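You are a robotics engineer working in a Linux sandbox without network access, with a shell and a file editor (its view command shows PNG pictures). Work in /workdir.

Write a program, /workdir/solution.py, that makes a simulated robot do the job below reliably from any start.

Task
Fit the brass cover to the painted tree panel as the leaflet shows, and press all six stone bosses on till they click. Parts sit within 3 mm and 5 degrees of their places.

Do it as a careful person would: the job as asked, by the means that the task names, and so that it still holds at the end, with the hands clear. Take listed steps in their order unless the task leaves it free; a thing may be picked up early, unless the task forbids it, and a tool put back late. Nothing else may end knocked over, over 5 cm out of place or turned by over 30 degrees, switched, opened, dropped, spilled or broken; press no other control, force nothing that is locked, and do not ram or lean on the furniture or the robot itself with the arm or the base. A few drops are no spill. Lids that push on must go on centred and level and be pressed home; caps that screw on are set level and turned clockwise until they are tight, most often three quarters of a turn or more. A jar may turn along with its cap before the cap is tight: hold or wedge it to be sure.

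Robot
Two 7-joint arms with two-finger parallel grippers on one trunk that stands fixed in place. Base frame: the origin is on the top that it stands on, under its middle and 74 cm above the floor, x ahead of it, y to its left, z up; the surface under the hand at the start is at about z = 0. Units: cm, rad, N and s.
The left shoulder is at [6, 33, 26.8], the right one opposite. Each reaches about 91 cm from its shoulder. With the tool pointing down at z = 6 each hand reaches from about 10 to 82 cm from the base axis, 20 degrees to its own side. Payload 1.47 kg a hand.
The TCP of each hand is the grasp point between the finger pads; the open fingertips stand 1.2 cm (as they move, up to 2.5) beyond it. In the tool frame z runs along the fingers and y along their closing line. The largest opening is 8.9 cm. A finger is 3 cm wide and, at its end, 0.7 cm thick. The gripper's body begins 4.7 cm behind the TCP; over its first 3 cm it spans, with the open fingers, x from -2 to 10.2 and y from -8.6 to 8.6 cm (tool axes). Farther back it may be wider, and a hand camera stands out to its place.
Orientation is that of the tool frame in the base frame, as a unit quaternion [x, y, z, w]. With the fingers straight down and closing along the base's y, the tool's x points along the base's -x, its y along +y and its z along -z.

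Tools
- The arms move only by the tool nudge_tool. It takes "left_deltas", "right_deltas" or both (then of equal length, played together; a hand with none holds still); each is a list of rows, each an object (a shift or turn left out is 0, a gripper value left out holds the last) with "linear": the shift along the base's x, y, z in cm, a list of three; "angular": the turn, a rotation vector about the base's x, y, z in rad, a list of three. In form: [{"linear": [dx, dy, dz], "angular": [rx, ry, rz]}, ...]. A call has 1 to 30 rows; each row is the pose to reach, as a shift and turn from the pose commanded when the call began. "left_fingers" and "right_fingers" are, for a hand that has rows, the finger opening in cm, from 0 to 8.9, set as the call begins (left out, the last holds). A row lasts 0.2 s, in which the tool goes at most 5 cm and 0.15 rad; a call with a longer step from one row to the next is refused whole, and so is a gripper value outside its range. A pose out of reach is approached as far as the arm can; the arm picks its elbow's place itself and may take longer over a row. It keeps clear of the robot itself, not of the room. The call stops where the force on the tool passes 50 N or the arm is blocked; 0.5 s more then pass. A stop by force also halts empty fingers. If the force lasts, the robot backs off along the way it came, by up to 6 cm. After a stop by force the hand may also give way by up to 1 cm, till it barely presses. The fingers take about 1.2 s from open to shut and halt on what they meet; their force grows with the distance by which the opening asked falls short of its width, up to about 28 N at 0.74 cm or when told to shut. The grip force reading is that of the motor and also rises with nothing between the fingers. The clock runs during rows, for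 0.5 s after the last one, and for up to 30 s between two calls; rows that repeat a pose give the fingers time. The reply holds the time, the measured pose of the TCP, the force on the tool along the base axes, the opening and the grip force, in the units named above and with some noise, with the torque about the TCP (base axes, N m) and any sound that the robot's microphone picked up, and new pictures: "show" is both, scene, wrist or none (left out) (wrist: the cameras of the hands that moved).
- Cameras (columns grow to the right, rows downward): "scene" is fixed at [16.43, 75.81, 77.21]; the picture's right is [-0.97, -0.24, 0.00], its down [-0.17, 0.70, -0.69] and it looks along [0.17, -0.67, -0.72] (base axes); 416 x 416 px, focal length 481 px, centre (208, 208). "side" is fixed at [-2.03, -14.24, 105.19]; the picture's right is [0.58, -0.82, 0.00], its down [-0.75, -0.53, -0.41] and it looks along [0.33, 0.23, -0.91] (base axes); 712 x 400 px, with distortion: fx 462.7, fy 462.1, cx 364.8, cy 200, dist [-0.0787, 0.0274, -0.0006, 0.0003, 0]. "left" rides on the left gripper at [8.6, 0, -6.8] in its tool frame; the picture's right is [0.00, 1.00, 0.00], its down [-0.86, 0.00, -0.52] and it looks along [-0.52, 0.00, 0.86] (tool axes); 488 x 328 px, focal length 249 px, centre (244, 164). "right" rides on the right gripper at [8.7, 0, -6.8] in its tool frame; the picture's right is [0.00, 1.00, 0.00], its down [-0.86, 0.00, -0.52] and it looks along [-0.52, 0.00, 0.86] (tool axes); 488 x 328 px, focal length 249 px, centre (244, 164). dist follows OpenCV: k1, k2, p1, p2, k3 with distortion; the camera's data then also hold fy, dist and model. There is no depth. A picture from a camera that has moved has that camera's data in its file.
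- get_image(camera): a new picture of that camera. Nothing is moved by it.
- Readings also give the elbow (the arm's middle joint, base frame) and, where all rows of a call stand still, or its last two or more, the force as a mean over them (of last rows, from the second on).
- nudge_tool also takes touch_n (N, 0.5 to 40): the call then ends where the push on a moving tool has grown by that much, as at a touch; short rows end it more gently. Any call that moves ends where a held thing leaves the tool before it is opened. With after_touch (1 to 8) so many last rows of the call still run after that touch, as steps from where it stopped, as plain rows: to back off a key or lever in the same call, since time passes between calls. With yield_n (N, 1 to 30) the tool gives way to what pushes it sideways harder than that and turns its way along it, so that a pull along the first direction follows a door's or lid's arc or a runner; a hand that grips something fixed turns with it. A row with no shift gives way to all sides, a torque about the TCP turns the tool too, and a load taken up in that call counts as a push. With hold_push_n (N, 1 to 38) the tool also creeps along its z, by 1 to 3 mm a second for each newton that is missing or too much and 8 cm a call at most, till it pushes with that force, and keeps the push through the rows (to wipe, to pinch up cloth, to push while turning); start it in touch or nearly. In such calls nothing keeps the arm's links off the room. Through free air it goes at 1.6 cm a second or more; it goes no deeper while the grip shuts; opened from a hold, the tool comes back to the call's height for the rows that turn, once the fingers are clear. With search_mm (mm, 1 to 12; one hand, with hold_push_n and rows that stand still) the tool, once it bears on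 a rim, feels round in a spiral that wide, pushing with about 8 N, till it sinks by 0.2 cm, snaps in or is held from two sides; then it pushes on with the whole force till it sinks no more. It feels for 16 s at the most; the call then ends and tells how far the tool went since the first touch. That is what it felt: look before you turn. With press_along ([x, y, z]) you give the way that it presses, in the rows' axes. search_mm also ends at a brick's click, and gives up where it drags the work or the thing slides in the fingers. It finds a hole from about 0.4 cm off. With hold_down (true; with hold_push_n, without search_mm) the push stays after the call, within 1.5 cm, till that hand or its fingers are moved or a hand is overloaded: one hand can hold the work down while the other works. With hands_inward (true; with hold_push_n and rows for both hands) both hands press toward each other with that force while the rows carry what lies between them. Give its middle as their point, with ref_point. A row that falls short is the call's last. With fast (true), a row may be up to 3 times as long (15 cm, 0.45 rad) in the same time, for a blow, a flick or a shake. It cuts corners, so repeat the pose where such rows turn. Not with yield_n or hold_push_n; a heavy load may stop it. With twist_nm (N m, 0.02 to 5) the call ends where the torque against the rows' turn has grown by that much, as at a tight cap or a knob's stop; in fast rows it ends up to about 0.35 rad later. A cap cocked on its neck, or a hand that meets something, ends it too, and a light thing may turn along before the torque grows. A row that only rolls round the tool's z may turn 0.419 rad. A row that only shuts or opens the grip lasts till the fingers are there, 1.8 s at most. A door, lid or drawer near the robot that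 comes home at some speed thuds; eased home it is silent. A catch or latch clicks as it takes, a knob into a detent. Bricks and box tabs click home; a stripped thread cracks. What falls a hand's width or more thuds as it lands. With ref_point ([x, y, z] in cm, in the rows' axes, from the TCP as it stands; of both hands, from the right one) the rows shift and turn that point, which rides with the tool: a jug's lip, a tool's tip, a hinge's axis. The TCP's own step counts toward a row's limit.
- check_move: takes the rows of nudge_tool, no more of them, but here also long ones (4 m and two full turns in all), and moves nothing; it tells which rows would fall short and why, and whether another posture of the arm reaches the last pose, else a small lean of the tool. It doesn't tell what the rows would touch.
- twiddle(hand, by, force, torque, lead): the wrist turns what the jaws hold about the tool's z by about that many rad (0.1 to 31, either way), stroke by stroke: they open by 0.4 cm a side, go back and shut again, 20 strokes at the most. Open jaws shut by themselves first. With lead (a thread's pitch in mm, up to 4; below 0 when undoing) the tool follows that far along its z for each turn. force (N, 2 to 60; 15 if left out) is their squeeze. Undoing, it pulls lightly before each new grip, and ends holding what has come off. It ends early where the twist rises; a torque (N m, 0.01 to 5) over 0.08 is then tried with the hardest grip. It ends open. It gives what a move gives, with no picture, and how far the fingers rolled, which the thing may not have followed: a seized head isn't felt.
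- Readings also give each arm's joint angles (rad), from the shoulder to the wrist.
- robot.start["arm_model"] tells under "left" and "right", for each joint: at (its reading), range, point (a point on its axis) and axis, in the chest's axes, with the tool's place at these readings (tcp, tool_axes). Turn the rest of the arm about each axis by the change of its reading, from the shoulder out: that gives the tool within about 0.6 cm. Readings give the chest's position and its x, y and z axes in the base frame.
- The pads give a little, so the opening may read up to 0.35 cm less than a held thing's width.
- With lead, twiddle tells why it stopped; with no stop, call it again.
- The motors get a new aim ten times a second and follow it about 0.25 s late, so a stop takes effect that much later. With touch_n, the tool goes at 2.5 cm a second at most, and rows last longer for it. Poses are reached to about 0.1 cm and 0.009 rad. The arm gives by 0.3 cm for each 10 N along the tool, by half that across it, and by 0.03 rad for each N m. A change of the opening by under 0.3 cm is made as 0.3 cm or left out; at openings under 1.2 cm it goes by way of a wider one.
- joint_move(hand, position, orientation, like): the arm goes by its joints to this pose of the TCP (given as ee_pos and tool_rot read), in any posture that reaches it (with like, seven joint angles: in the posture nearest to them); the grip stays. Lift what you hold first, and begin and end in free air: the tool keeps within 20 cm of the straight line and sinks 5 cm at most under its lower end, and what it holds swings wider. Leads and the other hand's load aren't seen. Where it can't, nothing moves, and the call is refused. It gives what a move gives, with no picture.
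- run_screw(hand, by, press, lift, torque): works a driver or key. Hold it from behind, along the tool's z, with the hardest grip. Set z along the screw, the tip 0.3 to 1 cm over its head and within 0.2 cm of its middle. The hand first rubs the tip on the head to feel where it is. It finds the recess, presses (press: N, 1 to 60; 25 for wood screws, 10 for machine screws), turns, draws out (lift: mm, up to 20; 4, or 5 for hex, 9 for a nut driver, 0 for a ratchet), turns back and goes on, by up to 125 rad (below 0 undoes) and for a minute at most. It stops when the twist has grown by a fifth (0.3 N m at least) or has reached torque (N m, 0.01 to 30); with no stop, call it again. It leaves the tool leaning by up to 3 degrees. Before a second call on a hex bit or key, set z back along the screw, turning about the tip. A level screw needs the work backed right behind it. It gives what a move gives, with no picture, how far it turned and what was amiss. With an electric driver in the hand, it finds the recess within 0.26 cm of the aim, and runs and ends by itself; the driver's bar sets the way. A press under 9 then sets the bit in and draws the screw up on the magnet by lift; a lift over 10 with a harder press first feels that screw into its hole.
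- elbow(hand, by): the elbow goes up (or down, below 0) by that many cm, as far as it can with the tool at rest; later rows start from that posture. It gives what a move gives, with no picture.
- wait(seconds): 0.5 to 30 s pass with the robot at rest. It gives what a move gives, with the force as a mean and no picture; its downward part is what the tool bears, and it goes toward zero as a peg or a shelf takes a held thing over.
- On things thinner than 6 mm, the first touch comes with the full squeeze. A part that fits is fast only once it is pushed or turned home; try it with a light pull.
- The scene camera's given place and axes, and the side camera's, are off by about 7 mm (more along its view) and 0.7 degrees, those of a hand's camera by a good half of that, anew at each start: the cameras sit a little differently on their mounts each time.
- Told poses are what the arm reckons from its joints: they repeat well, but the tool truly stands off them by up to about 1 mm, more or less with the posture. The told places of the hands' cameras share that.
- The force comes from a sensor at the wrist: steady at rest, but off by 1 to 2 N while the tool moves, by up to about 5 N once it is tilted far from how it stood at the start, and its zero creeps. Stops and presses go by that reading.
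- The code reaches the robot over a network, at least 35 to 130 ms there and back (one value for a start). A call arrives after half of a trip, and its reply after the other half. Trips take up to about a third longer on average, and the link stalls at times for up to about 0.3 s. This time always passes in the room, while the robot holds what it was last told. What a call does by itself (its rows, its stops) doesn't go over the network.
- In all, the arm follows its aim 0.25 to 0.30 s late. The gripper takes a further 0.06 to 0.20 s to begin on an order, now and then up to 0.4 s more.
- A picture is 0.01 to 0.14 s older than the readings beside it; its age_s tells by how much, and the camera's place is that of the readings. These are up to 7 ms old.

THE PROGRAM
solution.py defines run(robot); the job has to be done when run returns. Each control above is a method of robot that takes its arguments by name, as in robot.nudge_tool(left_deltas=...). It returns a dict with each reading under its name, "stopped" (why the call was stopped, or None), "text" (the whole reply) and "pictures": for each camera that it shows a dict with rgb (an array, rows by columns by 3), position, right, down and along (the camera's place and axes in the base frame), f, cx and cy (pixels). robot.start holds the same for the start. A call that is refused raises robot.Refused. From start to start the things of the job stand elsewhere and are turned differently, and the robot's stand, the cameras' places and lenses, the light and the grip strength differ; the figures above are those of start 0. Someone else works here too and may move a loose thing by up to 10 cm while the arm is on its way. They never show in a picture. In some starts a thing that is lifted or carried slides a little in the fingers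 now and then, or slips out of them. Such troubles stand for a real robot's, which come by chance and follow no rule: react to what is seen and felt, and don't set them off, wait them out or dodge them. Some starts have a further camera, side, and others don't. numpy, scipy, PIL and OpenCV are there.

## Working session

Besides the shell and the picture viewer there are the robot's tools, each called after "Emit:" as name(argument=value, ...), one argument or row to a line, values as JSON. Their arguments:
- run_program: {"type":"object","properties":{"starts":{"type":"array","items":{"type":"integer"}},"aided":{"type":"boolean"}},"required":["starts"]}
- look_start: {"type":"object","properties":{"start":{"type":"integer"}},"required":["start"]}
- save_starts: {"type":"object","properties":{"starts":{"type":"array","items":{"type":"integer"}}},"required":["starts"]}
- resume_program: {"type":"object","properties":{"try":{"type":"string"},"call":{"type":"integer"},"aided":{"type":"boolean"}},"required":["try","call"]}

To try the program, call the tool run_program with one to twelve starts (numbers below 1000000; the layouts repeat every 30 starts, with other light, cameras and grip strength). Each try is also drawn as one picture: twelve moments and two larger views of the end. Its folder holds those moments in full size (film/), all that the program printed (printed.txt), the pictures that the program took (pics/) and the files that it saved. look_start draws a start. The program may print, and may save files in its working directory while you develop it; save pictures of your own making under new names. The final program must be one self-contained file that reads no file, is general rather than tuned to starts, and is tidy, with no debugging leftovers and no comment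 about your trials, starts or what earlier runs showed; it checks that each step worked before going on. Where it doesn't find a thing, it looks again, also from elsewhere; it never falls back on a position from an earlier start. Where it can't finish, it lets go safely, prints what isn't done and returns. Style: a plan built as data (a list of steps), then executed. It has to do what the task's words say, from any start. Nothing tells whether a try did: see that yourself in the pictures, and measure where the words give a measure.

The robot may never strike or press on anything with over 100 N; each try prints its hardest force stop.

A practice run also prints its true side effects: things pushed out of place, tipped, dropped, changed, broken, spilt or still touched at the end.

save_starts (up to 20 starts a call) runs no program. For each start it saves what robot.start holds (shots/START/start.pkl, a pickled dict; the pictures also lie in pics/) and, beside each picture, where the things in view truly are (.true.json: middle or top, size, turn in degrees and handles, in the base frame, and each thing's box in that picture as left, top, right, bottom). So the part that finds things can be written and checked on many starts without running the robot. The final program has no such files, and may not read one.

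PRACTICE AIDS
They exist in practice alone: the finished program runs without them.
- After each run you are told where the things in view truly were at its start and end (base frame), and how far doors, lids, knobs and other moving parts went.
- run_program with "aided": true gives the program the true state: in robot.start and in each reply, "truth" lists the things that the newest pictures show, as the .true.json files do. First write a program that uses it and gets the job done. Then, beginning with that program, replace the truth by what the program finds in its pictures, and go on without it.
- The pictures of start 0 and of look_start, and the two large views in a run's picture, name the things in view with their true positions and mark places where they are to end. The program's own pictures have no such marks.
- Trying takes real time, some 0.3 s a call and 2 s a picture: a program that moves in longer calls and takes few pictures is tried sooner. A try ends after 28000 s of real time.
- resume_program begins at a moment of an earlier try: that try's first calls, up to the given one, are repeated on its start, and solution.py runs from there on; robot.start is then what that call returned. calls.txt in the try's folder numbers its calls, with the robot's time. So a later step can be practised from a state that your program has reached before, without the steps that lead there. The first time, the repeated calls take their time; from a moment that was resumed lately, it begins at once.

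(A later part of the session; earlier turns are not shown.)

```bash
cd /workdir; grep -v '^   \.' runs/009_start10/printed.txt | cut -c1-220 | sed 's/ *$//' 
```

```text
ROOM panel [36.06 -9.27  0.  ] yaw -0.0 tilt 0.0 leaflet [52.56 -9.28  0.  ] yaw -0.0 tilt 0.0
CAL mount [ 0.04 -0.19 -1.12] [-0.45  0.3   0.08] panel [35.94 -9.81] 0.17 misfit 0.122
CAL mount [-0.05 -0.1  -0.27] [ 0.26 -0.15 -0.11] panel [35.92 -9.88] -0.11 misfit 0.126
ROOM panel [35.94 -9.81  0.  ] yaw 0.2 tilt 0.0 leaflet [52.56 -9.28  0.  ] yaw -0.0 tilt 0.0
 REC#0 short brass strip [13, 14, 15, 16, 17, 18, 19, 20] [ 39.42 -43.5    1.8 ] yaw 104.1 tilt 0.0 misfit 0.027 gain 0.54 [(0.796), (0.795), (0.791), (0.791), (1.0), (0.974), (0.994), (0.983), 'pattern 0.151'] 1.2s
 REC#1 long brass strip [13, 14, 15, 16, 17, 18, 19, 20] [31.14 23.33  1.8 ] yaw 89.0 tilt 0.0 misfit 0.028 gain 0.49 [(0.99), (0.962), (0.778), (0.791), (0.867), (0.884), (0.705), (0.695), 'pattern 0.180'] 0.7s
 REC#2 short brass strip [13, 14, 15, 16, 17, 18, 19, 20] [ 39.2  -25.45   1.8 ] yaw 153.2 tilt 0.0 misfit 0.037 gain 0.83 [(0.837), (0.832), (0.688), (0.681), (1.001), (0.96), (0.757), (0.764), 'pattern 0.098'] 0.6s
 REC#3 long brass strip [13, 14, 15, 16, 17, 18, 19, 20] [23.94 26.58  1.8 ] yaw 85.9 tilt 0.0 misfit 0.031 gain 0.53 [(0.991), (0.954), (0.842), (0.859), (0.845), (0.87), (0.772), (0.753), 'pattern 0.123'] 0.9s
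 REC#4 brass arch [13, 14, 15, 16, 17, 18, 19, 20] [ 19.92 -33.66   1.8 ] yaw 19.7 tilt 0.0 misfit 0.021 gain 0.48 [(0.974)] 0.5s
 REC#5 red stone boss [13, 14, 15, 16, 17, 18, 19, 20] [26.48  3.76  1.85] yaw 0.0 tilt 0.0 misfit 0.141 gain 1.01 [(0.98), (0.614)] 1.4s
 REC#6 red stone boss [13, 14, 15, 16, 17, 18, 19, 20] [43.4  16.07  1.85] yaw 0.0 tilt 0.0 misfit 0.177 gain 0.51 [(0.958), (0.704)] 1.0s
 REC#7 green stone boss [13, 14, 15, 16, 17, 18, 19, 20] [41.9   7.42  1.85] yaw 0.0 tilt 0.0 misfit 0.215 gain 0.51 [(-0.093), (0.993)] 1.0s
 REC#8 green stone boss [13, 14, 15, 16, 17, 18, 19, 20] [41.73  3.04  1.85] yaw 0.0 tilt 0.0 misfit 0.206 gain 0.59 [(-0.148), (0.979)] 0.9s
 REC#9 red stone boss [13, 14, 15, 16, 17, 18, 19, 20] [21.76  7.57  1.85] yaw 0.0 tilt 0.0 misfit 0.125 gain 0.83 [(0.961), (0.599)] 1.2s
 REC#10 red stone boss [13, 14, 15, 16, 17, 18, 19, 20] [22.65 13.79  2.03] yaw -137.7 tilt 15.0 misfit 0.150 gain 0.48 [(0.907), (0.701)] 1.2s
STEP right long strip t53
 REC#11 long brass strip [21, 22] [31.22 23.3   1.8 ] yaw 89.1 tilt 0.0 misfit 0.021 gain 1.15 [(0.999), (0.969), (0.708), (0.731), (0.84), (0.832), (0.635), (0.619), 'pattern 0.034'] 0.5s
PICK left long brass strip tool [31.2  21.5   4.03] yaw -90.9 tilt 180.0 held [-1.8  -0.    2.23] yaw -180.0 tilt 180.0 open 4.2 cost 1.6
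 JUDGE#12 long brass strip [23] misfit 0.007 gain 0.99
 FIT#13 long brass strip [24] [31.24 23.34  8.6 ] yaw 89.2 tilt 0.1 moved [-0.02 -0.07 -0.02] [ 0.  -0.   0.2] misfit 0.004 gain 0.98
 FIT#14 long brass strip [25] [ 35.89 -16.35   8.55] yaw -0.0 tilt 0.4 moved [-0.09  0.24  0.01] [ 0.1  0.1 -0.4] misfit 0.018 gain 0.55
 PANEL v25 [35.93 -9.79  0.  ] yaw -0.0 tilt 0.0 (array([-0.01,  0.03, -0.22, -0.01]), '0.02 0.73')
DEPTH [ 0.03 -0.06  1.99] [-0.3  0.4 -0.1]
DEPTH [-0.03 -0.45 -0.06] [ 0.4 -0.5  0.4]
 PANEL v27 [35.83 -9.9   0.  ] yaw 0.1 tilt 0.0 (array([-0.09, -0.11,  0.16, -0.01]), '0.01 0.84')
STEP left long strip t102
 REC#15 long brass strip [28, 29] [24.03 26.58  1.8 ] yaw 86.1 tilt 0.0 misfit 0.019 gain 1.14 [(1.001), (0.97), (0.715), (0.737), (0.832), (0.831), (0.639), (0.619), 'pattern 0.034'] 0.6s
PICK right long brass strip tool [24.15 28.38  4.03] yaw 86.1 tilt 180.0 held [-1.8   0.    2.23] yaw -0.0 tilt 180.0 open 4.2 cost 2.8
 JUDGE#16 long brass strip [30] misfit 0.083 gain 0.90
 FIT#17 long brass strip [31] [23.95 26.57  8.55] yaw 85.8 tilt 0.2 moved [-0.08  0.04 -0.02] [-0.   0.  -0.3] misfit 0.001 gain 0.88
 FIT#18 long brass strip [32] [36.14 -2.86  8.66] yaw -179.0 tilt 0.2 moved [-0.27 -0.18  0.01] [ 0.1 -0.1  1. ] misfit 0.028 gain 0.56
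 PANEL v32 [35.8  -9.93  0.  ] yaw 0.2 tilt 0.0 (array([-0.04, -0.03,  0.06, -0.01]), '0.02 0.72')
DEPTH [ 0.02 -0.02  1.79] [-0.2 -0.1 -0.1]
DEPTH [ 0.19  0.09 -0.2 ] [-0.1 -0.7 -0.8]
 PANEL v34 [36.   -9.79  0.  ] yaw 0.1 tilt 0.0 (array([ 0.2 ,  0.14, -0.12, -0.01]), '0.02 0.82')
STEP top short strip t154
 REC#19 short brass strip [35, 36] [ 39.44 -43.48   1.8 ] yaw 104.1 tilt 0.0 misfit 0.029 gain 1.18 [(1.0), (0.966), (0.994), (0.984), 'pattern 0.046'] 0.6s
PICK right short brass strip tool [ 39.44 -43.48   4.03] yaw -75.9 tilt 180.0 held [0.   0.   2.23] yaw 180.0 tilt 180.0 open 4.2 cost 0.5
 JUDGE#20 short brass strip [37] misfit 0.017 gain 1.04
 FIT#21 short brass strip [38] [ 39.45 -43.46   8.6 ] yaw 103.8 tilt 0.2 moved [-0.03 -0.08  0.02] [ 0.   0.2 -0.3] misfit 0.005 gain 0.93
 FIT#22 short brass strip [39] [45.04 -9.72  8.62] yaw -89.7 tilt 0.2 moved [-0.05  0.13 -0.02] [0.  0.3 0.1] misfit 0.010 gain 0.51
 PANEL v39 [35.99 -9.77  0.  ] yaw 0.0 tilt 0.0 (array([-0.01,  0.02, -0.02, -0.02]), '0.03 0.78')
DEPTH [0.   0.   0.59] [ 0.2 -0.2  0.1]
DEPTH [-0.1  -0.12  0.03] [1.4 0.  0.5]
 PANEL v41 [36.   -9.75  0.  ] yaw 0.2 tilt 0.0 (array([ 0.01,  0.02,  0.16, -0.02]), '0.03 0.91')
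STEP bottom short strip t197
 REC#23 short brass strip [42, 43] [ 39.24 -25.46   1.8 ] yaw 153.1 tilt 0.0 misfit 0.012 gain 1.19 [(0.998), (0.966), (0.707), (0.707), 'pattern 0.047'] 0.2s
PICK right short brass strip tool [ 39.24 -25.46   4.03] yaw -26.9 tilt 180.0 held [ 0.   -0.    2.23] yaw -180.0 tilt 180.0 open 4.2 cost 0.6
 JUDGE#24 short brass strip [44] misfit 0.012 gain 1.03
 FIT#25 short brass strip [45] [ 39.29 -25.38   8.59] yaw 152.6 tilt 0.4 moved [ 0.01 -0.09 -0.03] [ 0.   0.4 -0.4] misfit 0.003 gain 0.89
 FIT#26 short brass strip [46] [27.19 -9.63  8.63] yaw -89.8 tilt 0.3 moved [-0.19  0.14  0.06] [ 0.   0.4 -0.1] misfit 0.026 gain 0.59
 PANEL v46 [36.04 -9.79  0.  ] yaw 0.3 tilt 0.0 (array([ 0.04, -0.04,  0.1 , -0.02]), '0.05 0.77')
DEPTH [-0.04  0.01  1.24] [-0.1 -0.  -0.1]
DEPTH [-0.18 -0.09 -0.04] [ 0.2 -0.1 -0.3]
 PANEL v48 [36.01 -9.79  0.  ] yaw 0.2 tilt 0.0 (array([-0.03,  0.  , -0.05, -0.01]), '0.03 0.89')
STEP top left red boss t231
 REC#27 red stone boss [49, 50, 51] [26.51  3.82  1.85] yaw 0.0 tilt 0.0 misfit 0.059 gain 1.51 [(1.006), (0.475)] 0.5s
PICK left red stone boss tool [26.51  3.82  4.08] yaw -60.0 tilt 180.0 held [-0.    0.    2.23] yaw -60.0 tilt 180.0 open 4.1 cost 0.3
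 JUDGE#28 red stone boss [52] misfit 0.053 gain 1.27
 FIT#29 red stone boss [53] [26.66  3.81  8.68] yaw 0.2 tilt 0.3 moved [ 0.13 -0.01 -0.01] [-0. -0.  0.] misfit 0.139 gain 0.76
 FIT#30 red stone boss [54] [45.   -2.86  8.63] yaw 14.9 tilt 0.1 moved [ 0.16 -0.05 -0.02] [-0. -0.  0.] misfit 0.147 gain 0.60
 PANEL v54 [36.   -9.77  0.  ] yaw 0.2 tilt 0.0 (array([-0.01,  0.02,  0.01, -0.01]), '0.02 0.86')
DEPTH [-0.07 -0.05  0.65] [-0.3  0.1  0.2]
DEPTH [-0.36  0.04  0.18] [-0.6 -1.   0.2]
DEPTH [ 0.19 -0.26  0.02] [-0.4 -0.2 -0. ]
 PANEL v56 [35.89 -9.77  0.  ] yaw 0.1 tilt 0.0 (array([-0.11, -0.  , -0.09, -0.01]), '0.02 0.88')
STEP top right red boss t278
 REC#31 red stone boss [57, 58, 59] [43.43 15.99  1.85] yaw 0.0 tilt 0.0 misfit 0.069 gain 1.50 [(1.005), (0.476)] 0.6s
PICK left red stone boss tool [43.43 15.99  4.08] yaw -45.0 tilt 180.0 held [0.   0.   2.23] yaw -45.0 tilt 180.0 open 4.1 cost 0.1
 JUDGE#32 red stone boss [60] misfit 0.059 gain 1.26
 FIT#33 red stone boss [61] [43.55 16.1   8.69] yaw -0.2 tilt 0.5 moved [ 0.12  0.12 -0.02] [-0. -0.  0.] misfit 0.119 gain 0.95
 FIT#34 red stone boss [62] [ 44.98 -16.81   8.76] yaw 0.3 tilt 0.1 moved [ 0.21 -0.09 -0.02] [-0. -0.  0.] misfit 0.116 gain 0.77
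 PANEL v62 None None
DEPTH [-0.04 -0.06  0.15] [-0.2  0.1  0.2]
DEPTH [ 0.12 -0.23  0.03] [-0.3 -0.2 -0.1]
 PANEL v64 None None
STEP bottom left red boss t322
 REC#35 red stone boss [65, 66, 67] [21.81  7.58  1.85] yaw 0.0 tilt 0.0 misfit 0.064 gain 1.50 [(1.001), (0.472)] 0.6s
PICK left red stone boss tool [21.81  7.58  4.08] yaw -60.0 tilt 180.0 held [-0.    0.    2.23] yaw -60.0 tilt 180.0 open 4.1 cost 0.9
 JUDGE#36 red stone boss [68] misfit 0.056 gain 1.27
 FIT#37 red stone boss [69] [21.96  7.68  8.69] yaw 0.4 tilt 0.2 moved [ 0.19 -0.02 -0.01] [-0. -0. -0.] misfit 0.115 gain 0.97
 FIT#38 red stone boss [70] [27.13 -2.95  8.65] yaw -0.1 tilt 0.1 moved [ 0.18 -0.03 -0.01] [-0. -0.  0.] misfit 0.114 gain 0.94
 PANEL v70 [36.03 -9.77  0.  ] yaw -0.1 tilt 0.0 (array([ 0.14, -0.  , -0.23, -0.01]), '0.06 0.41')
DEPTH [-0.05 -0.05  0.67] [0.1 0.4 0.1]
DEPTH [-0.39 -0.06  0.18] [-0.9 -0.7  0.6]
DEPTH [ 0.03 -0.07  0.04] [-0.4  0.1 -0.3]
 PANEL v72 [35.9  -9.77  0.  ] yaw 0.4 tilt 0.0 (array([-0.13,  0.01,  0.49, -0.01]), '0.04 0.40')
STEP bottom right red boss t366
 REC#39 red stone boss [73, 74, 75] [22.61 13.78  1.85] yaw -137.7 tilt 0.0 misfit 0.065 gain 1.50 [(1.011), (0.477)] 0.5s
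PICK left red stone boss tool [22.61 13.78  4.08] yaw -47.7 tilt 180.0 held [-0.    0.    2.23] yaw 90.0 tilt 180.0 open 4.1 cost 1.3
 JUDGE#40 red stone boss [76] misfit 0.064 gain 1.23
 FIT#41 red stone boss [77] [22.75 13.85  8.6 ] yaw -137.6 tilt 0.4 moved [-0.17  0.01 -0.02] [ 0. -0. -0.] misfit 0.100 gain 1.02
 FIT#42 red stone boss [78] [ 27.24 -16.79   8.64] yaw -149.6 tilt 0.3 moved [-0.16  0.11 -0.02] [ 0. -0.  0.] misfit 0.121 gain 0.66
 PANEL v78 [35.92 -9.79  0.  ] yaw 0.4 tilt 0.0 (array([ 0.02, -0.03,  0.03, -0.01]), '0.05 0.77')
DEPTH [-0.05 -0.05  0.13] [-0.3 -0.1 -0.2]
DEPTH [ 0.09 -0.32  0.02] [-0.5  0.  -0. ]
 PANEL v80 [35.95 -9.81  0.  ] yaw 0.7 tilt 0.0 (array([ 0.04, -0.02,  0.25, -0.01]), '0.04 0.85')
STEP arch t405
 REC#43 brass arch [81, 82, 83] [ 19.97 -33.8    1.8 ] yaw 19.7 tilt 0.0 misfit 0.016 gain 0.97 [(0.98)] 0.4s
PICK left brass arch tool [ 23.21 -32.63   4.04] yaw -70.3 tilt 180.0 held [-0.    3.45  2.24] yaw -90.0 tilt 180.0 open 3.7 cost 2.5
 JUDGE#44 brass arch [84] misfit 0.114 gain 0.78
 FIT#45 brass arch [85] [ 20.09 -33.55   8.63] yaw 19.7 tilt 0.3 moved [ 0.19  0.16 -0.01] [ 0.2 -0.1  0.2] misfit 0.007 gain 0.64
 FIT#46 brass arch [86] [37.68 -9.67  8.61] yaw 0.1 tilt 0.1 moved [-0.04  0.09 -0.03] [ 0.   0.  -0.8] misfit 0.028 gain 0.57
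 PANEL v86 [35.93 -9.86  0.  ] yaw 0.7 tilt 0.0 (array([-0.02, -0.06,  0.01, -0.01]), '0.02 0.59')
DEPTH [ 0.08 -0.03 -0.  ] [-0.   0.3  0.3]
 PANEL v88 None (array([0.03, 0.06, 0.08, 0.03]), '0.81 0.91')
STEP left green boss t443
 REC#47 green stone boss [89, 90, 91] [41.91  7.41  1.85] yaw 0.0 tilt 0.0 misfit 0.097 gain 1.40 [(1.013)] 0.2s
PICK left green stone boss tool [41.91  7.41  4.09] yaw -75.0 tilt 180.0 held [-0.    0.    2.24] yaw -75.0 tilt 180.0 open 3.7 cost 0.1
 JUDGE#48 green stone boss [92] misfit 0.091 gain 1.15
 FIT#49 green stone boss [93] [42.12  7.33  8.58] yaw 0.2 tilt 0.4 moved [ 0.15 -0.01 -0.01] [-0.  0. -0.] misfit 0.131 gain 0.94
 FIT#50 green stone boss [94] [37.96 -6.14  8.59] yaw 30.5 tilt 0.1 moved [ 0.29 -0.01 -0.  ] [0. 0. 0.] misfit 1.000 gain 0.03
 PANEL v94 [35.96 -9.84  0.  ] yaw 0.6 tilt 0.0 (array([ 0.03,  0.03, -0.13, -0.  ]), '0.05 0.70')
DEPTH [0.   0.03 0.89] [0.  0.  0.4]
DEPTH [-0.26 -0.01  0.13] [0. 0. 0.]
DEPTH [ 0.15 -0.21  0.03] [-0.4 -0.1 -0.1]
 PANEL v96 [35.95 -9.87  0.  ] yaw 0.7 tilt 0.0 (array([-0.01, -0.03,  0.16,  0.  ]), '0.06 0.75')
STEP right green boss t486
 REC#51 green stone boss [97, 98, 99] [41.7   2.99  1.85] yaw 0.0 tilt 0.0 misfit 0.111 gain 1.36 [(1.006)] 0.2s
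PICK left green stone boss tool [41.7   2.99  4.09] yaw -60.0 tilt 180.0 held [0.   0.   2.24] yaw -60.0 tilt 180.0 open 3.7 cost 0.1
 JUDGE#52 green stone boss [100] misfit 0.098 gain 1.15
 FIT#53 green stone boss [101] [41.9   3.08  8.69] yaw -0.0 tilt 0.1 moved [ 0.23  0.   -0.01] [-0.  0.  0.] misfit 0.158 gain 0.86
 FIT#54 green stone boss [102] [ 37.9  -13.55   8.6 ] yaw 0.7 tilt 0.3 moved [ 0.2  -0.09 -0.01] [-0.  0. -0.] misfit 0.159 gain 0.85
 PANEL v102 None None
DEPTH [-0.04 -0.02  0.73] [ 0.   0.3 -0.1]
DEPTH [-0.42  0.18  0.12] [-1.4 -1.6 -0.1]
DEPTH [ 0.17 -0.22  0.08] [-0.5 -0.1 -0.1]
 PANEL v104 [35.79 -9.71  0.  ] yaw 0.1 tilt 0.0 (array([-0.16,  0.17, -0.6 ,  0.  ]), '0.04 0.48')
The cover is fitted.
real 686 s, cpu 34 s
```

View /workdir/runs/009_start25/film.png

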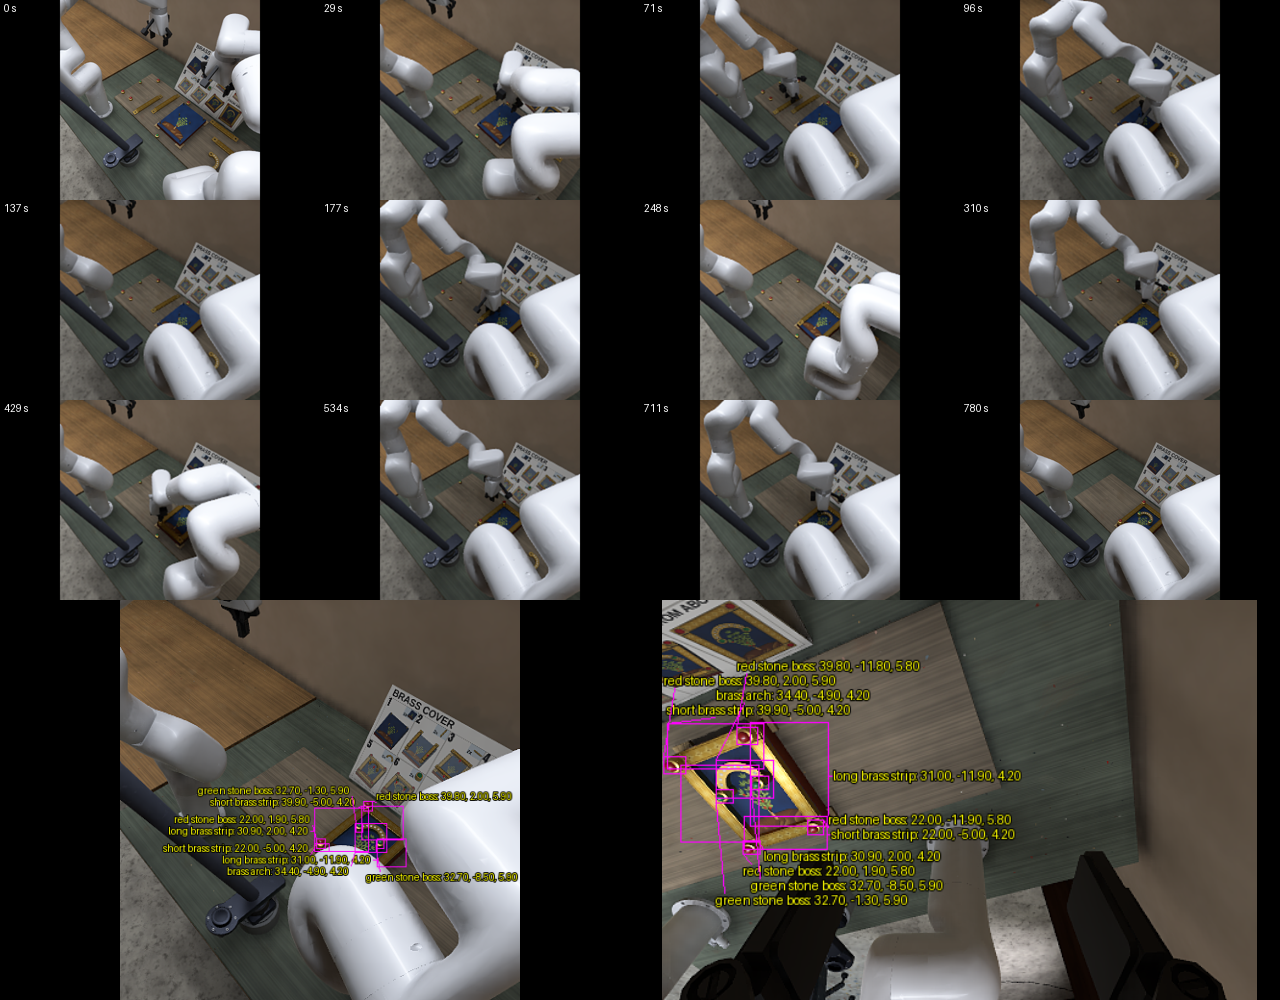

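```bash
cd /workdir && grep -v '^   \.' runs/009_start25/printed.txt | cut -c1-170 | sed 's/ *$//' | grep -v "^ REC#[0-9] "
```

```text
ROOM panel [30.76 -4.41  0.  ] yaw 0.1 tilt 0.0 leaflet [47.76 -4.89  0.  ] yaw 0.1 tilt 0.0
CAL mount [ 0.68 -0.43 -0.21] [-0.27 -0.29 -0.25] panel [31.05 -4.93] -0.06 misfit 0.180
CAL mount [ 0.29  0.25 -0.28] [ 0.34 -0.33 -0.15] panel [30.97 -5.06] -0.08 misfit 0.215
ROOM panel [31.05 -4.93  0.  ] yaw -0.1 tilt 0.0 leaflet [47.76 -4.89  0.  ] yaw 0.1 tilt 0.0
 REC#10 red stone boss [13, 14, 15, 16, 17, 18, 19, 20] [22.13 34.25  1.85] yaw 0.0 tilt 0.0 misfit 0.160 gain 0.45 [(0.937), (0.703)] 0.8s
STEP right long strip t53
 REC#11 long brass strip [21, 22] [27.04 17.1   1.8 ] yaw 176.2 tilt 0.0 misfit 0.008 gain 1.16 [(0.995), (0.952), (0.735), (0.71), (0.84), (0.842), (0.628), (0.647), 'pa
PICK left long brass strip tool [28.83 16.98  4.03] yaw -3.8 tilt 180.0 held [-1.8   0.    2.23] yaw 180.0 tilt 180.0 open 4.2 cost 1.4
 JUDGE#12 long brass strip [23] misfit 0.006 gain 0.96
 FIT#13 long brass strip [24] [27.02 17.19  8.68] yaw 176.4 tilt 0.1 moved [-0.04 -0.1  -0.02] [0.  0.1 0.3] misfit 0.003 gain 0.97
 FIT#14 long brass strip [25] [ 31.5  -11.64   8.61] yaw -0.4 tilt 0.2 moved [0.41 0.22 0.02] [ 0.   0.2 -0.2] misfit 0.030 gain 0.52
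 PANEL v25 [31.07 -4.88  0.  ] yaw -0.1 tilt 0.0 (array([ 0.02,  0.05, -0.01, -0.01]), '0.01 0.80')
DEPTH [ 0.07 -0.    2.24] [-0.1 -0.7  0.2]
DEPTH [-0.2  -0.11  0.08] [-0.4  0.7  0.7]
 PANEL v27 [31.05 -4.83  0.  ] yaw -0.0 tilt 0.0 (array([-0.01,  0.05,  0.05, -0.  ]), '0.01 0.84')
STEP left long strip t94
 REC#15 long brass strip [28, 29] [34.75 10.59  1.8 ] yaw 175.8 tilt 0.0 misfit 0.010 gain 1.16 [(0.993), (0.95), (0.736), (0.706), (0.837), (0.84), (0.621), (0.646), 'pa
PICK left long brass strip tool [36.54 10.46  4.03] yaw -4.2 tilt 180.0 held [-1.8  -0.    2.23] yaw 180.0 tilt 180.0 open 4.2 cost 0.4
 JUDGE#16 long brass strip [30] misfit 0.006 gain 0.96
SETBACK the long brass strip slipped out of the fingers
left long strip: the long brass strip slipped out of the fingers
 REC#17 short brass strip [32, 33] [ 35.99 -29.33   1.8 ] yaw 89.9 tilt 0.0 misfit 0.008 gain 1.18 [(0.871), (0.875), (0.652), (0.646), (1.001), (0.969), (0.719), (0.715)
 REC#18 short brass strip [34, 35] [ 43.61 -22.5    1.8 ] yaw 90.7 tilt 0.0 misfit 0.008 gain 1.18 [(0.897), (0.894), (0.874), (0.652), (1.004), (0.968), (0.711), (0.714)
 REC#19 long brass strip [36, 37, 38, 39, 40, 41, 42, 43] [34.89 10.64  1.8 ] yaw 173.5 tilt 0.0 misfit 0.023 gain 0.64 [(1.0), (0.961), (0.771), (0.769), (0.838), (0.829
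 REC#20 short brass strip [36, 37, 38, 39, 40, 41, 42, 43] [ 36.05 -29.36   1.8 ] yaw 90.0 tilt 0.0 misfit 0.029 gain 0.64 [(0.753), (0.776), (0.615), (0.616), (0.99), (0
 REC#21 short brass strip [36, 37, 38, 39, 40, 41, 42, 43] [ 43.63 -22.38   1.8 ] yaw 91.3 tilt 0.0 misfit 0.053 gain 0.72 [(0.786), (0.774), (0.77), (0.767), (0.986), (0
 REC#22 brass arch [36, 37, 38, 39, 40, 41, 42, 43] [ 25.23 -27.25   1.8 ] yaw -65.8 tilt 0.0 misfit 0.039 gain 0.36 [(0.994)] 0.3s
 REC#23 red stone boss [36, 37, 38, 39, 40, 41, 42, 43] [44.    1.78  1.85] yaw 0.0 tilt 0.0 misfit 0.172 gain 0.70 [(0.982), (0.645)] 0.8s
 REC#24 red stone boss [36, 37, 38, 39, 40, 41, 42, 43] [43.84 26.65  1.85] yaw 0.0 tilt 0.0 misfit 0.139 gain 0.67 [(0.978), (0.644)] 0.8s
 REC#25 red stone boss [36, 37, 38, 39, 40, 41, 42, 43] [22.21 26.87  1.85] yaw 0.0 tilt 0.0 misfit 0.149 gain 0.52 [(0.961), (0.728)] 1.1s
 REC#26 green stone boss [36, 37, 38, 39, 40, 41, 42, 43] [34.86 33.38  1.85] yaw 0.0 tilt 0.0 misfit 0.094 gain 0.59 [(0.109), (0.992)] 0.8s
 REC#27 green stone boss [36, 37, 38, 39, 40, 41, 42, 43] [16.82 -1.4   1.85] yaw 0.0 tilt 0.0 misfit 0.215 gain 1.25 [(-0.041), (0.947)] 1.4s
 REC#28 red stone boss [36, 37, 38, 39, 40, 41, 42, 43] [22.11 34.28  1.85] yaw 0.0 tilt 0.0 misfit 0.149 gain 0.47 [(0.951), (0.705)] 0.9s
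 REC#29 long brass strip [44, 45] [34.94 10.73  1.8 ] yaw 173.3 tilt 0.0 misfit 0.009 gain 1.16 [(1.0), (0.959), (0.742), (0.718), (0.844), (0.845), (0.631), (0.65), 'pat
PICK left long brass strip tool [36.72 10.52  4.03] yaw -6.7 tilt 180.0 held [-1.8   0.    2.23] yaw -180.0 tilt 180.0 open 4.2 cost 0.4
 JUDGE#30 long brass strip [46] misfit 0.006 gain 0.96
 FIT#31 long brass strip [47] [34.91 10.91  8.64] yaw 173.6 tilt 0.2 moved [ 0.02 -0.12 -0.02] [0.  0.2 0.2] misfit 0.003 gain 0.97
 FIT#32 long brass strip [48] [31.42  2.32  8.63] yaw 0.6 tilt 0.3 moved [ 0.31  0.3  -0.  ] [-0.1  0.1  0.5] misfit 0.018 gain 0.59
 PANEL v48 [31.09 -4.89  0.  ] yaw 0.1 tilt 0.0 (array([ 0.04, -0.06,  0.17, -0.  ]), '0.01 0.68')
DEPTH [ 0.09 -0.04  2.11] [0.3 0.  0.1]
DEPTH [-0.27 -0.14 -0.05] [0.  0.6 0.4]
 PANEL v50 [31.06 -4.87  0.  ] yaw 0.1 tilt 0.0 (array([-0.04,  0.02, -0.06, -0.  ]), '0.01 0.82')
STEP top short strip t189
 REC#33 short brass strip [51, 52] [ 35.95 -29.34   1.8 ] yaw 90.0 tilt 0.0 misfit 0.008 gain 1.18 [(1.001), (0.972), (0.717), (0.716), 'pattern 0.039'] 0.2s
PICK right short brass strip tool [ 35.95 -29.34   4.03] yaw 90.0 tilt 180.0 held [0.   0.   2.23] yaw 0.0 tilt 180.0 open 4.2 cost 1.1
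 JUDGE#34 short brass strip [53] misfit 0.083 gain 0.95
 FIT#35 short brass strip [54] [ 36.11 -29.41   8.63] yaw 90.4 tilt 0.2 moved [-0.08 -0.16  0.01] [ 0.  -0.   0.2] misfit 0.002 gain 0.98
 FIT#36 short brass strip [55] [40.   -4.9   8.62] yaw 90.1 tilt 0.1 moved [ 0.07 -0.03  0.03] [-0.  -0.  -0.2] misfit 0.004 gain 0.58
 PANEL v55 [31.   -4.87  0.  ] yaw -0.1 tilt 0.0 (array([-0.05,  0.01, -0.16,  0.  ]), '0.02 0.76')
DEPTH [0.05 0.05 0.59] [ 0.   0.  -0.1]
DEPTH [ 0.1  -0.13 -0.04] [-0.5  0.2 -0.4]
 PANEL v57 [30.9  -4.95  0.  ] yaw -0.3 tilt 0.0 (array([-0.1 , -0.08, -0.26,  0.  ]), '0.02 0.90')
STEP bottom short strip t227
 REC#37 short brass strip [58, 59] [ 43.58 -22.47   1.8 ] yaw 90.7 tilt 0.0 misfit 0.008 gain 1.18 [(0.997), (0.969), (0.703), (0.705), 'pattern 0.038'] 0.2s
PICK right short brass strip tool [ 43.58 -22.47   4.03] yaw 90.7 tilt 180.0 held [0.   0.   2.23] yaw -0.0 tilt 180.0 open 3.3 cost 6.7
 JUDGE#38 short brass strip [60] misfit 0.036 gain 1.02
 FIT#39 short brass strip [61] [ 43.78 -22.37   8.62] yaw 91.0 tilt 0.3 moved [ 0.07 -0.19  0.01] [-0.  -0.1  0.4] misfit 0.021 gain 0.95
 FIT#40 short brass strip [62] [21.92 -4.88  8.69] yaw 89.4 tilt 0.3 moved [0.03 0.02 0.09] [-0.  -0.4 -0.4] misfit 0.034 gain 0.59
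 PANEL v62 [30.96 -4.84  0.  ] yaw -0.0 tilt 0.0 (array([ 0.06,  0.11,  0.29, -0.02]), '0.03 0.78')
DEPTH [0.1  0.06 0.12] [ 0.1 -0.2  0.3]
 PANEL v64 [31.   -4.83  0.  ] yaw -0.0 tilt 0.0 (array([ 0.04,  0.02,  0.  , -0.01]), '0.03 0.90')
STEP top left red boss t266
 REC#41 red stone boss [65, 66, 67] [44.03  1.89  1.85] yaw 0.0 tilt 0.0 misfit 0.038 gain 1.65 [(1.004), (0.407)] 0.6s
PICK left red stone boss tool [44.73  1.89  4.08] yaw 180.0 tilt 180.0 held [0.7  0.   2.23] yaw 180.0 tilt 180.0 open 4.1 cost 1.4
 JUDGE#42 red stone boss [68] misfit 0.038 gain 1.40
 FIT#43 red stone boss [69] [44.03  1.89  8.65] yaw 0.2 tilt 0.3 moved [0. 0. 0.] [ 0. -0.  0.] misfit 1.000 gain 0.00
 FIT#44 red stone boss [70] [40.19  2.03  8.67] yaw 134.8 tilt 0.1 moved [-0.18 -0.17 -0.01] [0. 0. 0.] misfit 0.072 gain 0.96
 PANEL v70 [30.91 -4.82  0.  ] yaw -0.2 tilt 0.0 (array([-0.09,  0.  , -0.12, -0.  ]), '0.02 0.84')
DEPTH [-0.07 -0.08  0.76] [ 0.  0. -0.]
DEPTH [-0.07 -0.08  0.18] [-0.4 -0.4 -0. ]
DEPTH [ 0.11 -0.2   0.16] [0. 0. 0.]
DEPTH [ 0.14 -0.18  0.17] [-0.3 -0.1 -0.1]
DEPTH [ 0.18 -0.16  0.16] [-0.4  0.  -0.2]
NOCLICK
 PANEL v72 [31.06 -4.92  0.  ] yaw -0.5 tilt 0.0 (array([ 0.15, -0.1 , -0.38, -0.01]), '0.02 0.88')
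STEP top right red boss t325
 REC#45 red stone boss [73, 74, 75] [43.87 26.69  1.85] yaw 0.0 tilt 0.0 misfit 0.048 gain 1.57 [(1.005), (0.459)] 0.6s
PICK left red stone boss tool [43.87 26.69  4.08] yaw -15.0 tilt 180.0 held [0.   0.   2.23] yaw -15.0 tilt 180.0 open 4.1 cost 0.0
 JUDGE#46 red stone boss [76] misfit 0.045 gain 1.31
 FIT#47 red stone boss [77] [43.86 26.86  8.63] yaw 0.1 tilt 0.2 moved [ 0.03  0.15 -0.02] [0. 0. 0.] misfit 0.037 gain 1.22
SETBACK the left hand was stopped on its way: stopped (left hand): the held thing left the tool; the commanded pose is now the measured one
top right red boss: the left hand was stopped on its way: stopped (left hand): the held thing left the tool; the commanded pose is now the measured one
 REC#48 red stone boss [78, 79, 80] [22.22 26.94  1.85] yaw 0.0 tilt 0.0 misfit 0.043 gain 1.53 [(0.993), (0.508)] 0.6s
PICK right red stone boss tool [22.22 26.94  4.08] yaw 75.0 tilt 180.0 held [0.   0.   2.23] yaw 75.0 tilt 180.0 open 4.1 cost 2.5
 JUDGE#49 red stone boss [81] misfit 0.177 gain 1.14
 FIT#50 red stone boss [82] [22.33 26.87  8.64] yaw 0.3 tilt 0.4 moved [ 0.08 -0.02 -0.01] [ 0. -0. -0.] misfit 0.024 gain 1.27
 FIT#51 red stone boss [83] [ 40.01 -11.93   8.71] yaw -30.8 tilt 0.2 moved [ 0.07  0.09 -0.01] [ 0. -0. -0.] misfit 0.053 gain 1.00
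 PANEL v83 [31.01 -4.88  0.  ] yaw -0.6 tilt 0.0 (array([-0.05,  0.05, -0.06,  0.01]), '0.02 0.84')
DEPTH [ 0.06 -0.02  0.17] [-0.1 -0.   0. ]
DEPTH [ 0.16  0.07 -0.01] [0. 0. 0.]
 PANEL v85 [31.03 -4.93  0.  ] yaw -0.5 tilt 0.0 (array([ 0.02, -0.06,  0.12,  0.01]), '0.02 0.88')
STEP bottom left red boss t389
 REC#52 red stone boss [86, 87, 88] [22.11 34.29  1.85] yaw 0.0 tilt 0.0 misfit 0.038 gain 1.55 [(0.996), (0.504)] 0.6s
PICK right red stone boss tool [22.11 34.29  4.08] yaw 75.0 tilt 180.0 held [0.   0.   2.23] yaw 75.0 tilt 180.0 open 4.1 cost 2.5
 JUDGE#53 red stone boss [89] misfit 0.136 gain 1.24
 FIT#54 red stone boss [90] [22.23 34.35  8.71] yaw 0.1 tilt 0.3 moved [ 0.1   0.03 -0.01] [ 0. -0. -0.] misfit 0.028 gain 1.26
 FIT#55 red stone boss [91] [22.41  2.11  8.64] yaw -15.4 tilt 0.1 moved [ 0.16  0.12 -0.01] [ 0. -0. -0.] misfit 0.051 gain 0.72
 PANEL v91 [31.16 -4.94  0.  ] yaw -0.2 tilt 0.0 (array([ 0.13, -0.01,  0.29, -0.01]), '0.03 0.74')
DEPTH [0.   0.04 0.16] [-0.2  0.1  0.3]
DEPTH [0.05 0.16 0.12] [ 0.2 -0.   0.1]
DEPTH [0.06 0.25 0.  ] [0.  0.  0.2]
 PANEL v93 [31.13 -4.92  0.  ] yaw -0.3 tilt 0.0 (array([-0.02,  0.02, -0.14, -0.01]), '0.03 0.86')
STEP bottom right red boss t437
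 REC#56 green stone boss [94, 95, 96] [34.85 33.39  1.85] yaw 0.0 tilt 0.0 misfit 0.072 gain 1.51 [(0.065), (0.993)] 0.7s
 REC#57 green stone boss [97, 98, 99] [16.85 -1.41  1.85] yaw 0.0 tilt 0.0 misfit 0.062 gain 1.53 [(0.173), (0.995)] 0.6s
 REC#58 brass arch [100, 101, 102, 103, 104, 105, 106, 107] [ 25.2  -27.24   1.8 ] yaw -64.9 tilt 0.0 misfit 0.060 gain 0.30 [(0.957)] 0.2s
 REC#59 red stone boss [100, 101, 102, 103, 104, 105, 106, 107] [43.03 -4.    2.79] yaw -35.9 tilt 130.0 misfit 0.017 gain 0.35 [(0.582), (0.573)] 0.5s
 REC#60 green stone boss [100, 101, 102, 103, 104, 105, 106, 107] [16.94 -1.38  2.23] yaw 179.1 tilt 9.9 misfit 0.154 gain 1.04 [(-0.123), (0.828)] 1.3s
 REC#61 green stone boss [100, 101, 102, 103, 104, 105, 106, 107] [34.83 33.38  1.85] yaw 0.0 tilt 0.0 misfit 0.098 gain 0.56 [(0.065), (0.994)] 0.7s
 REC#62 red stone boss [108, 109, 110] [42.93 -3.97  2.42] yaw -32.9 tilt 144.9 misfit 0.009 gain 0.94 [(0.492), (0.456)] 0.8s
 FREE ('[37.47  9.68  4.3 ] yaw -120.0 tilt 155.0', '[36.5   8.    2.52] yaw 2.3 tilt 109.9') 24.9
PICK left red stone boss tool [43.5  -3.97  4.99] yaw -179.5 tilt 170.0 held [1.   0.   2.43] yaw -142.6 tilt 45.1 open 4.1 cost 3.4
 JUDGE#63 red stone boss [111] misfit 0.086 gain 0.17
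 FIT#64 red stone boss [112] [42.93 -3.94  9.28] yaw -33.0 tilt 144.6 moved [-0. -0.  0.] [-0.  0.  0.] misfit 1.000 gain 0.00
 FREE ('[37.45  9.65  4.3 ] yaw -120.0 tilt 155.0', '[36.5   8.    2.57] yaw 2.3 tilt 109.9') 25.2
 FIT#65 red stone boss [113] [36.71  8.12  8.18] yaw 2.1 tilt 109.8 moved [ 0.42 -0.1  -0.08] [ 0. -0. -0.] misfit 0.012 gain 0.84
 REC#66 red stone boss [114, 115, 116] [35.71  6.95  2.41] yaw -177.7 tilt 167.4 misfit 0.011 gain 1.41 [(0.537), (0.498)] 0.9s
 FREE ('[35.71  9.23  4.2 ] yaw -120.0 tilt 115.0', '[35.    8.    2.44] yaw 150.3 tilt 102.8') 24.9
PICK left red stone boss tool [35.62  5.95  4.44] yaw -88.9 tilt 176.8 held [-1.    0.    2.03] yaw 88.8 tilt 12.2 open 4.1 cost 1.7
 JUDGE#67 red stone boss [117] misfit 0.010 gain 1.12
 FIT#68 red stone boss [118] [35.78  7.05  9.34] yaw -177.5 tilt 167.5 moved [-0.15  0.1  -0.01] [-0. -0. -0.] misfit 0.024 gain 0.91
 FREE ('[35.69  9.19  4.2 ] yaw -120.0 tilt 115.0', '[35.    8.    2.44] yaw 150.3 tilt 102.8') 25.0
 FIT#69 red stone boss [119] [35.21  8.01  8.06] yaw 150.3 tilt 102.9 moved [-0.14  0.36 -0.02] [-0.1 -0.  -0. ] misfit 0.011 gain 1.06
 REC#70 red stone boss [120, 121, 122] [35.66  8.32  2.34] yaw -70.9 tilt 85.3 misfit 0.028 gain 1.33 [(0.51), (0.461)] 0.6s
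 FREE ('[35.8   9.39  3.89] yaw -120.0 tilt 115.0', '[35.    8.    2.04] yaw -114.0 tilt 10.3') 5.1
PICK left red stone boss tool [34.92  7.16  4.37] yaw -122.3 tilt 170.0 held [-1.    0.    2.23] yaw -22.1 tilt 104.7 open 4.1 cost 2.4
 JUDGE#71 red stone boss [123] misfit 0.048 gain 1.22
 FIT#72 red stone boss [124] [35.7   8.31  9.2 ] yaw -71.8 tilt 85.3 moved [-0.03  0.07 -0.01] [-0.   0.1  0. ] misfit 0.060 gain 1.35
 FREE ('[35.79  9.36  3.98] yaw -120.0 tilt 115.0', '[35.    8.    2.04] yaw -114.0 tilt 10.3') 5.2
 FIT#73 red stone boss [125] [35.12  8.04  8.09] yaw -113.9 tilt 10.3 moved [-0.19  0.1  -0.  ] [0.  0.1 0. ] misfit 0.012 gain 1.53
 REC#74 red stone boss [126, 127, 128] [35.23  8.23  1.85] yaw -114.5 tilt 0.0 misfit 0.035 gain 1.60 [(0.994), (0.445)] 0.6s
PICK left red stone boss tool [35.23  8.23  4.08] yaw -54.5 tilt 180.0 held [0.   0.   2.23] yaw 60.0 tilt 180.0 open 4.1 cost 0.1
 JUDGE#75 red stone boss [129] misfit 0.041 gain 1.31
 FIT#76 red stone boss [130] [35.42  8.36  8.61] yaw -114.1 tilt 0.2 moved [-0.18  0.1  -0.01] [ 0. -0. -0.] misfit 0.069 gain 1.10
 FIT#77 red stone boss [131] [ 22.45 -11.8    8.67] yaw -135.3 tilt 0.2 moved [-0.17  0.18 -0.  ] [-0. -0.  0.] misfit 0.016 gain 0.20
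 PANEL v131 [31.13 -4.92  0.  ] yaw -0.4 tilt 0.0 (array([-0.  , -0.  , -0.07, -0.01]), '0.03 0.64')
DEPTH [-0.14 -0.06  0.16] [-0.   0.2 -0.1]
DEPTH [ 0.1  -0.18  0.17] [-0.5  0.1  0. ]
DEPTH [ 0.04 -0.31  0.16] [-0.3  0.1  0. ]
DEPTH [ 0.02 -0.11  0.06] [-0.  -0.3 -0.2]
 PANEL v133 [31.11 -5.03  0.  ] yaw -0.1 tilt 0.0 (array([-0.02, -0.12,  0.26, -0.  ]), '0.03 0.84')
STEP arch t627
 REC#78 brass arch [134, 135, 136] [ 25.21 -27.44   1.8 ] yaw -64.7 tilt 0.0 misfit 0.013 gain 0.88 [(1.006)] 0.1s
PICK left brass arch tool [ 26.68 -30.56   4.04] yaw -154.7 tilt 180.0 held [0.   3.45 2.24] yaw -90.0 tilt 180.0 open 3.7 cost 2.7
 JUDGE#79 brass arch [137] misfit 0.020 gain 0.87
 FIT#80 brass arch [138] [ 25.49 -27.41   8.66] yaw -66.6 tilt 0.2 moved [ 0.05  0.21 -0.02] [-0.   0.  -1.9] misfit 0.003 gain 0.70
 FIT#81 brass arch [139] [33.08 -5.01  8.55] yaw -1.0 tilt 0.3 moved [ 0.18  0.01 -0.04] [-0.   0.1 -1. ] misfit 0.021 gain 0.59
 PANEL v139 [31.13 -4.97  0.  ] yaw -0.2 tilt 0.0 (array([ 0.03,  0.06, -0.06, -0.  ]), '0.02 0.60')
DEPTH [-0.01 -0.    2.01] [0.1 0.2 0.1]
DEPTH [-0.21  0.21 -0.09] [-0.6  0.4 -1.6]
 PANEL v141 None (array([-0.06,  0.05,  0.17,  0.03]), '0.77 0.91')
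STEP left green boss t677
 REC#82 green stone boss [142, 143, 144] [34.73 33.39  1.85] yaw 0.0 tilt 0.0 misfit 0.070 gain 1.49 [(0.996)] 0.2s
PICK left green stone boss tool [34.73 33.39  4.09] yaw -0.0 tilt 180.0 held [0.   0.   2.24] yaw -0.0 tilt 180.0 open 3.7 cost 1.0
 JUDGE#83 green stone boss [145] misfit 0.072 gain 1.27
 FIT#84 green stone boss [146] [34.71 33.49  8.63] yaw -0.3 tilt 0.1 moved [ 0.03  0.15 -0.02] [-0. -0.  0.] misfit 0.099 gain 1.05
 FIT#85 green stone boss [147] [33.04 -1.16  8.67] yaw -45.4 tilt 0.2 moved [-0.11  0.26 -0.  ] [ 0. -0. -0.] misfit 1.000 gain 0.06
 PANEL v147 [31.05 -4.8   0.  ] yaw -0.0 tilt 0.0 (array([-0.09,  0.17,  0.17,  0.  ]), '0.04 0.71')
DEPTH [-0.03 -0.15 -0.07] [-0.1 -0.1  0. ]
DEPTH [ 0.19 -0.29  0.15] [-0.3 -0.1 -0.1]
DEPTH [ 0.13 -0.24  0.16] [-0.4 -0.3 -0.1]
DEPTH [ 0.2  -0.31  0.16] [-0.2  0.1 -0.3]
NOCLICK
 PANEL v149 [31.06 -4.85  0.  ] yaw 0.2 tilt 0.0 (array([ 0.01, -0.05,  0.24,  0.  ]), '0.04 0.75')
STEP right green boss t726
 REC#86 green stone boss [150, 151, 152] [16.73 -1.43  1.85] yaw 179.1 tilt 0.0 misfit 0.061 gain 1.54 [(0.997)] 0.2s
PICK left green stone boss tool [16.73 -1.43  4.09] yaw -0.9 tilt 180.0 held [0.   0.   2.24] yaw 180.0 tilt 180.0 open 3.7 cost 0.4
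 JUDGE#87 green stone boss [153] misfit 0.083 gain 1.28
 FIT#88 green stone boss [154] [16.67 -1.28  8.65] yaw 179.5 tilt 0.1 moved [ 0.02 -0.15  0.01] [-0.  0. -0.] misfit 0.082 gain 0.62
 FIT#89 green stone boss [155] [32.99 -8.28  8.59] yaw 120.4 tilt 0.1 moved [ 0.05 -0.23 -0.01] [ 0.  0. -0.] misfit 0.107 gain 0.96
 PANEL v155 [31.07 -4.82  0.  ] yaw -0.2 tilt 0.0 (array([ 0.01,  0.04, -0.39,  0.01]), '0.04 0.35')
DEPTH [-0.03 -0.15  0.16] [-0.4  0.1  0. ]
DEPTH [ 0.13 -0.31  0.15] [-0.3 -0.1 -0. ]
DEPTH [ 0.08 -0.17  0.16] [-0.5  0.1  0.1]
DEPTH [ 0.12 -0.14  0.18] [-0.1 -0.4  0. ]
NOCLICK
 PANEL v157 [31.06 -4.87  0.  ] yaw -0.0 tilt 0.0 (array([-0.02, -0.05,  0.16,  0.  ]), '0.04 0.55')
The cover is fitted.
real 871 s, cpu 63 s
```

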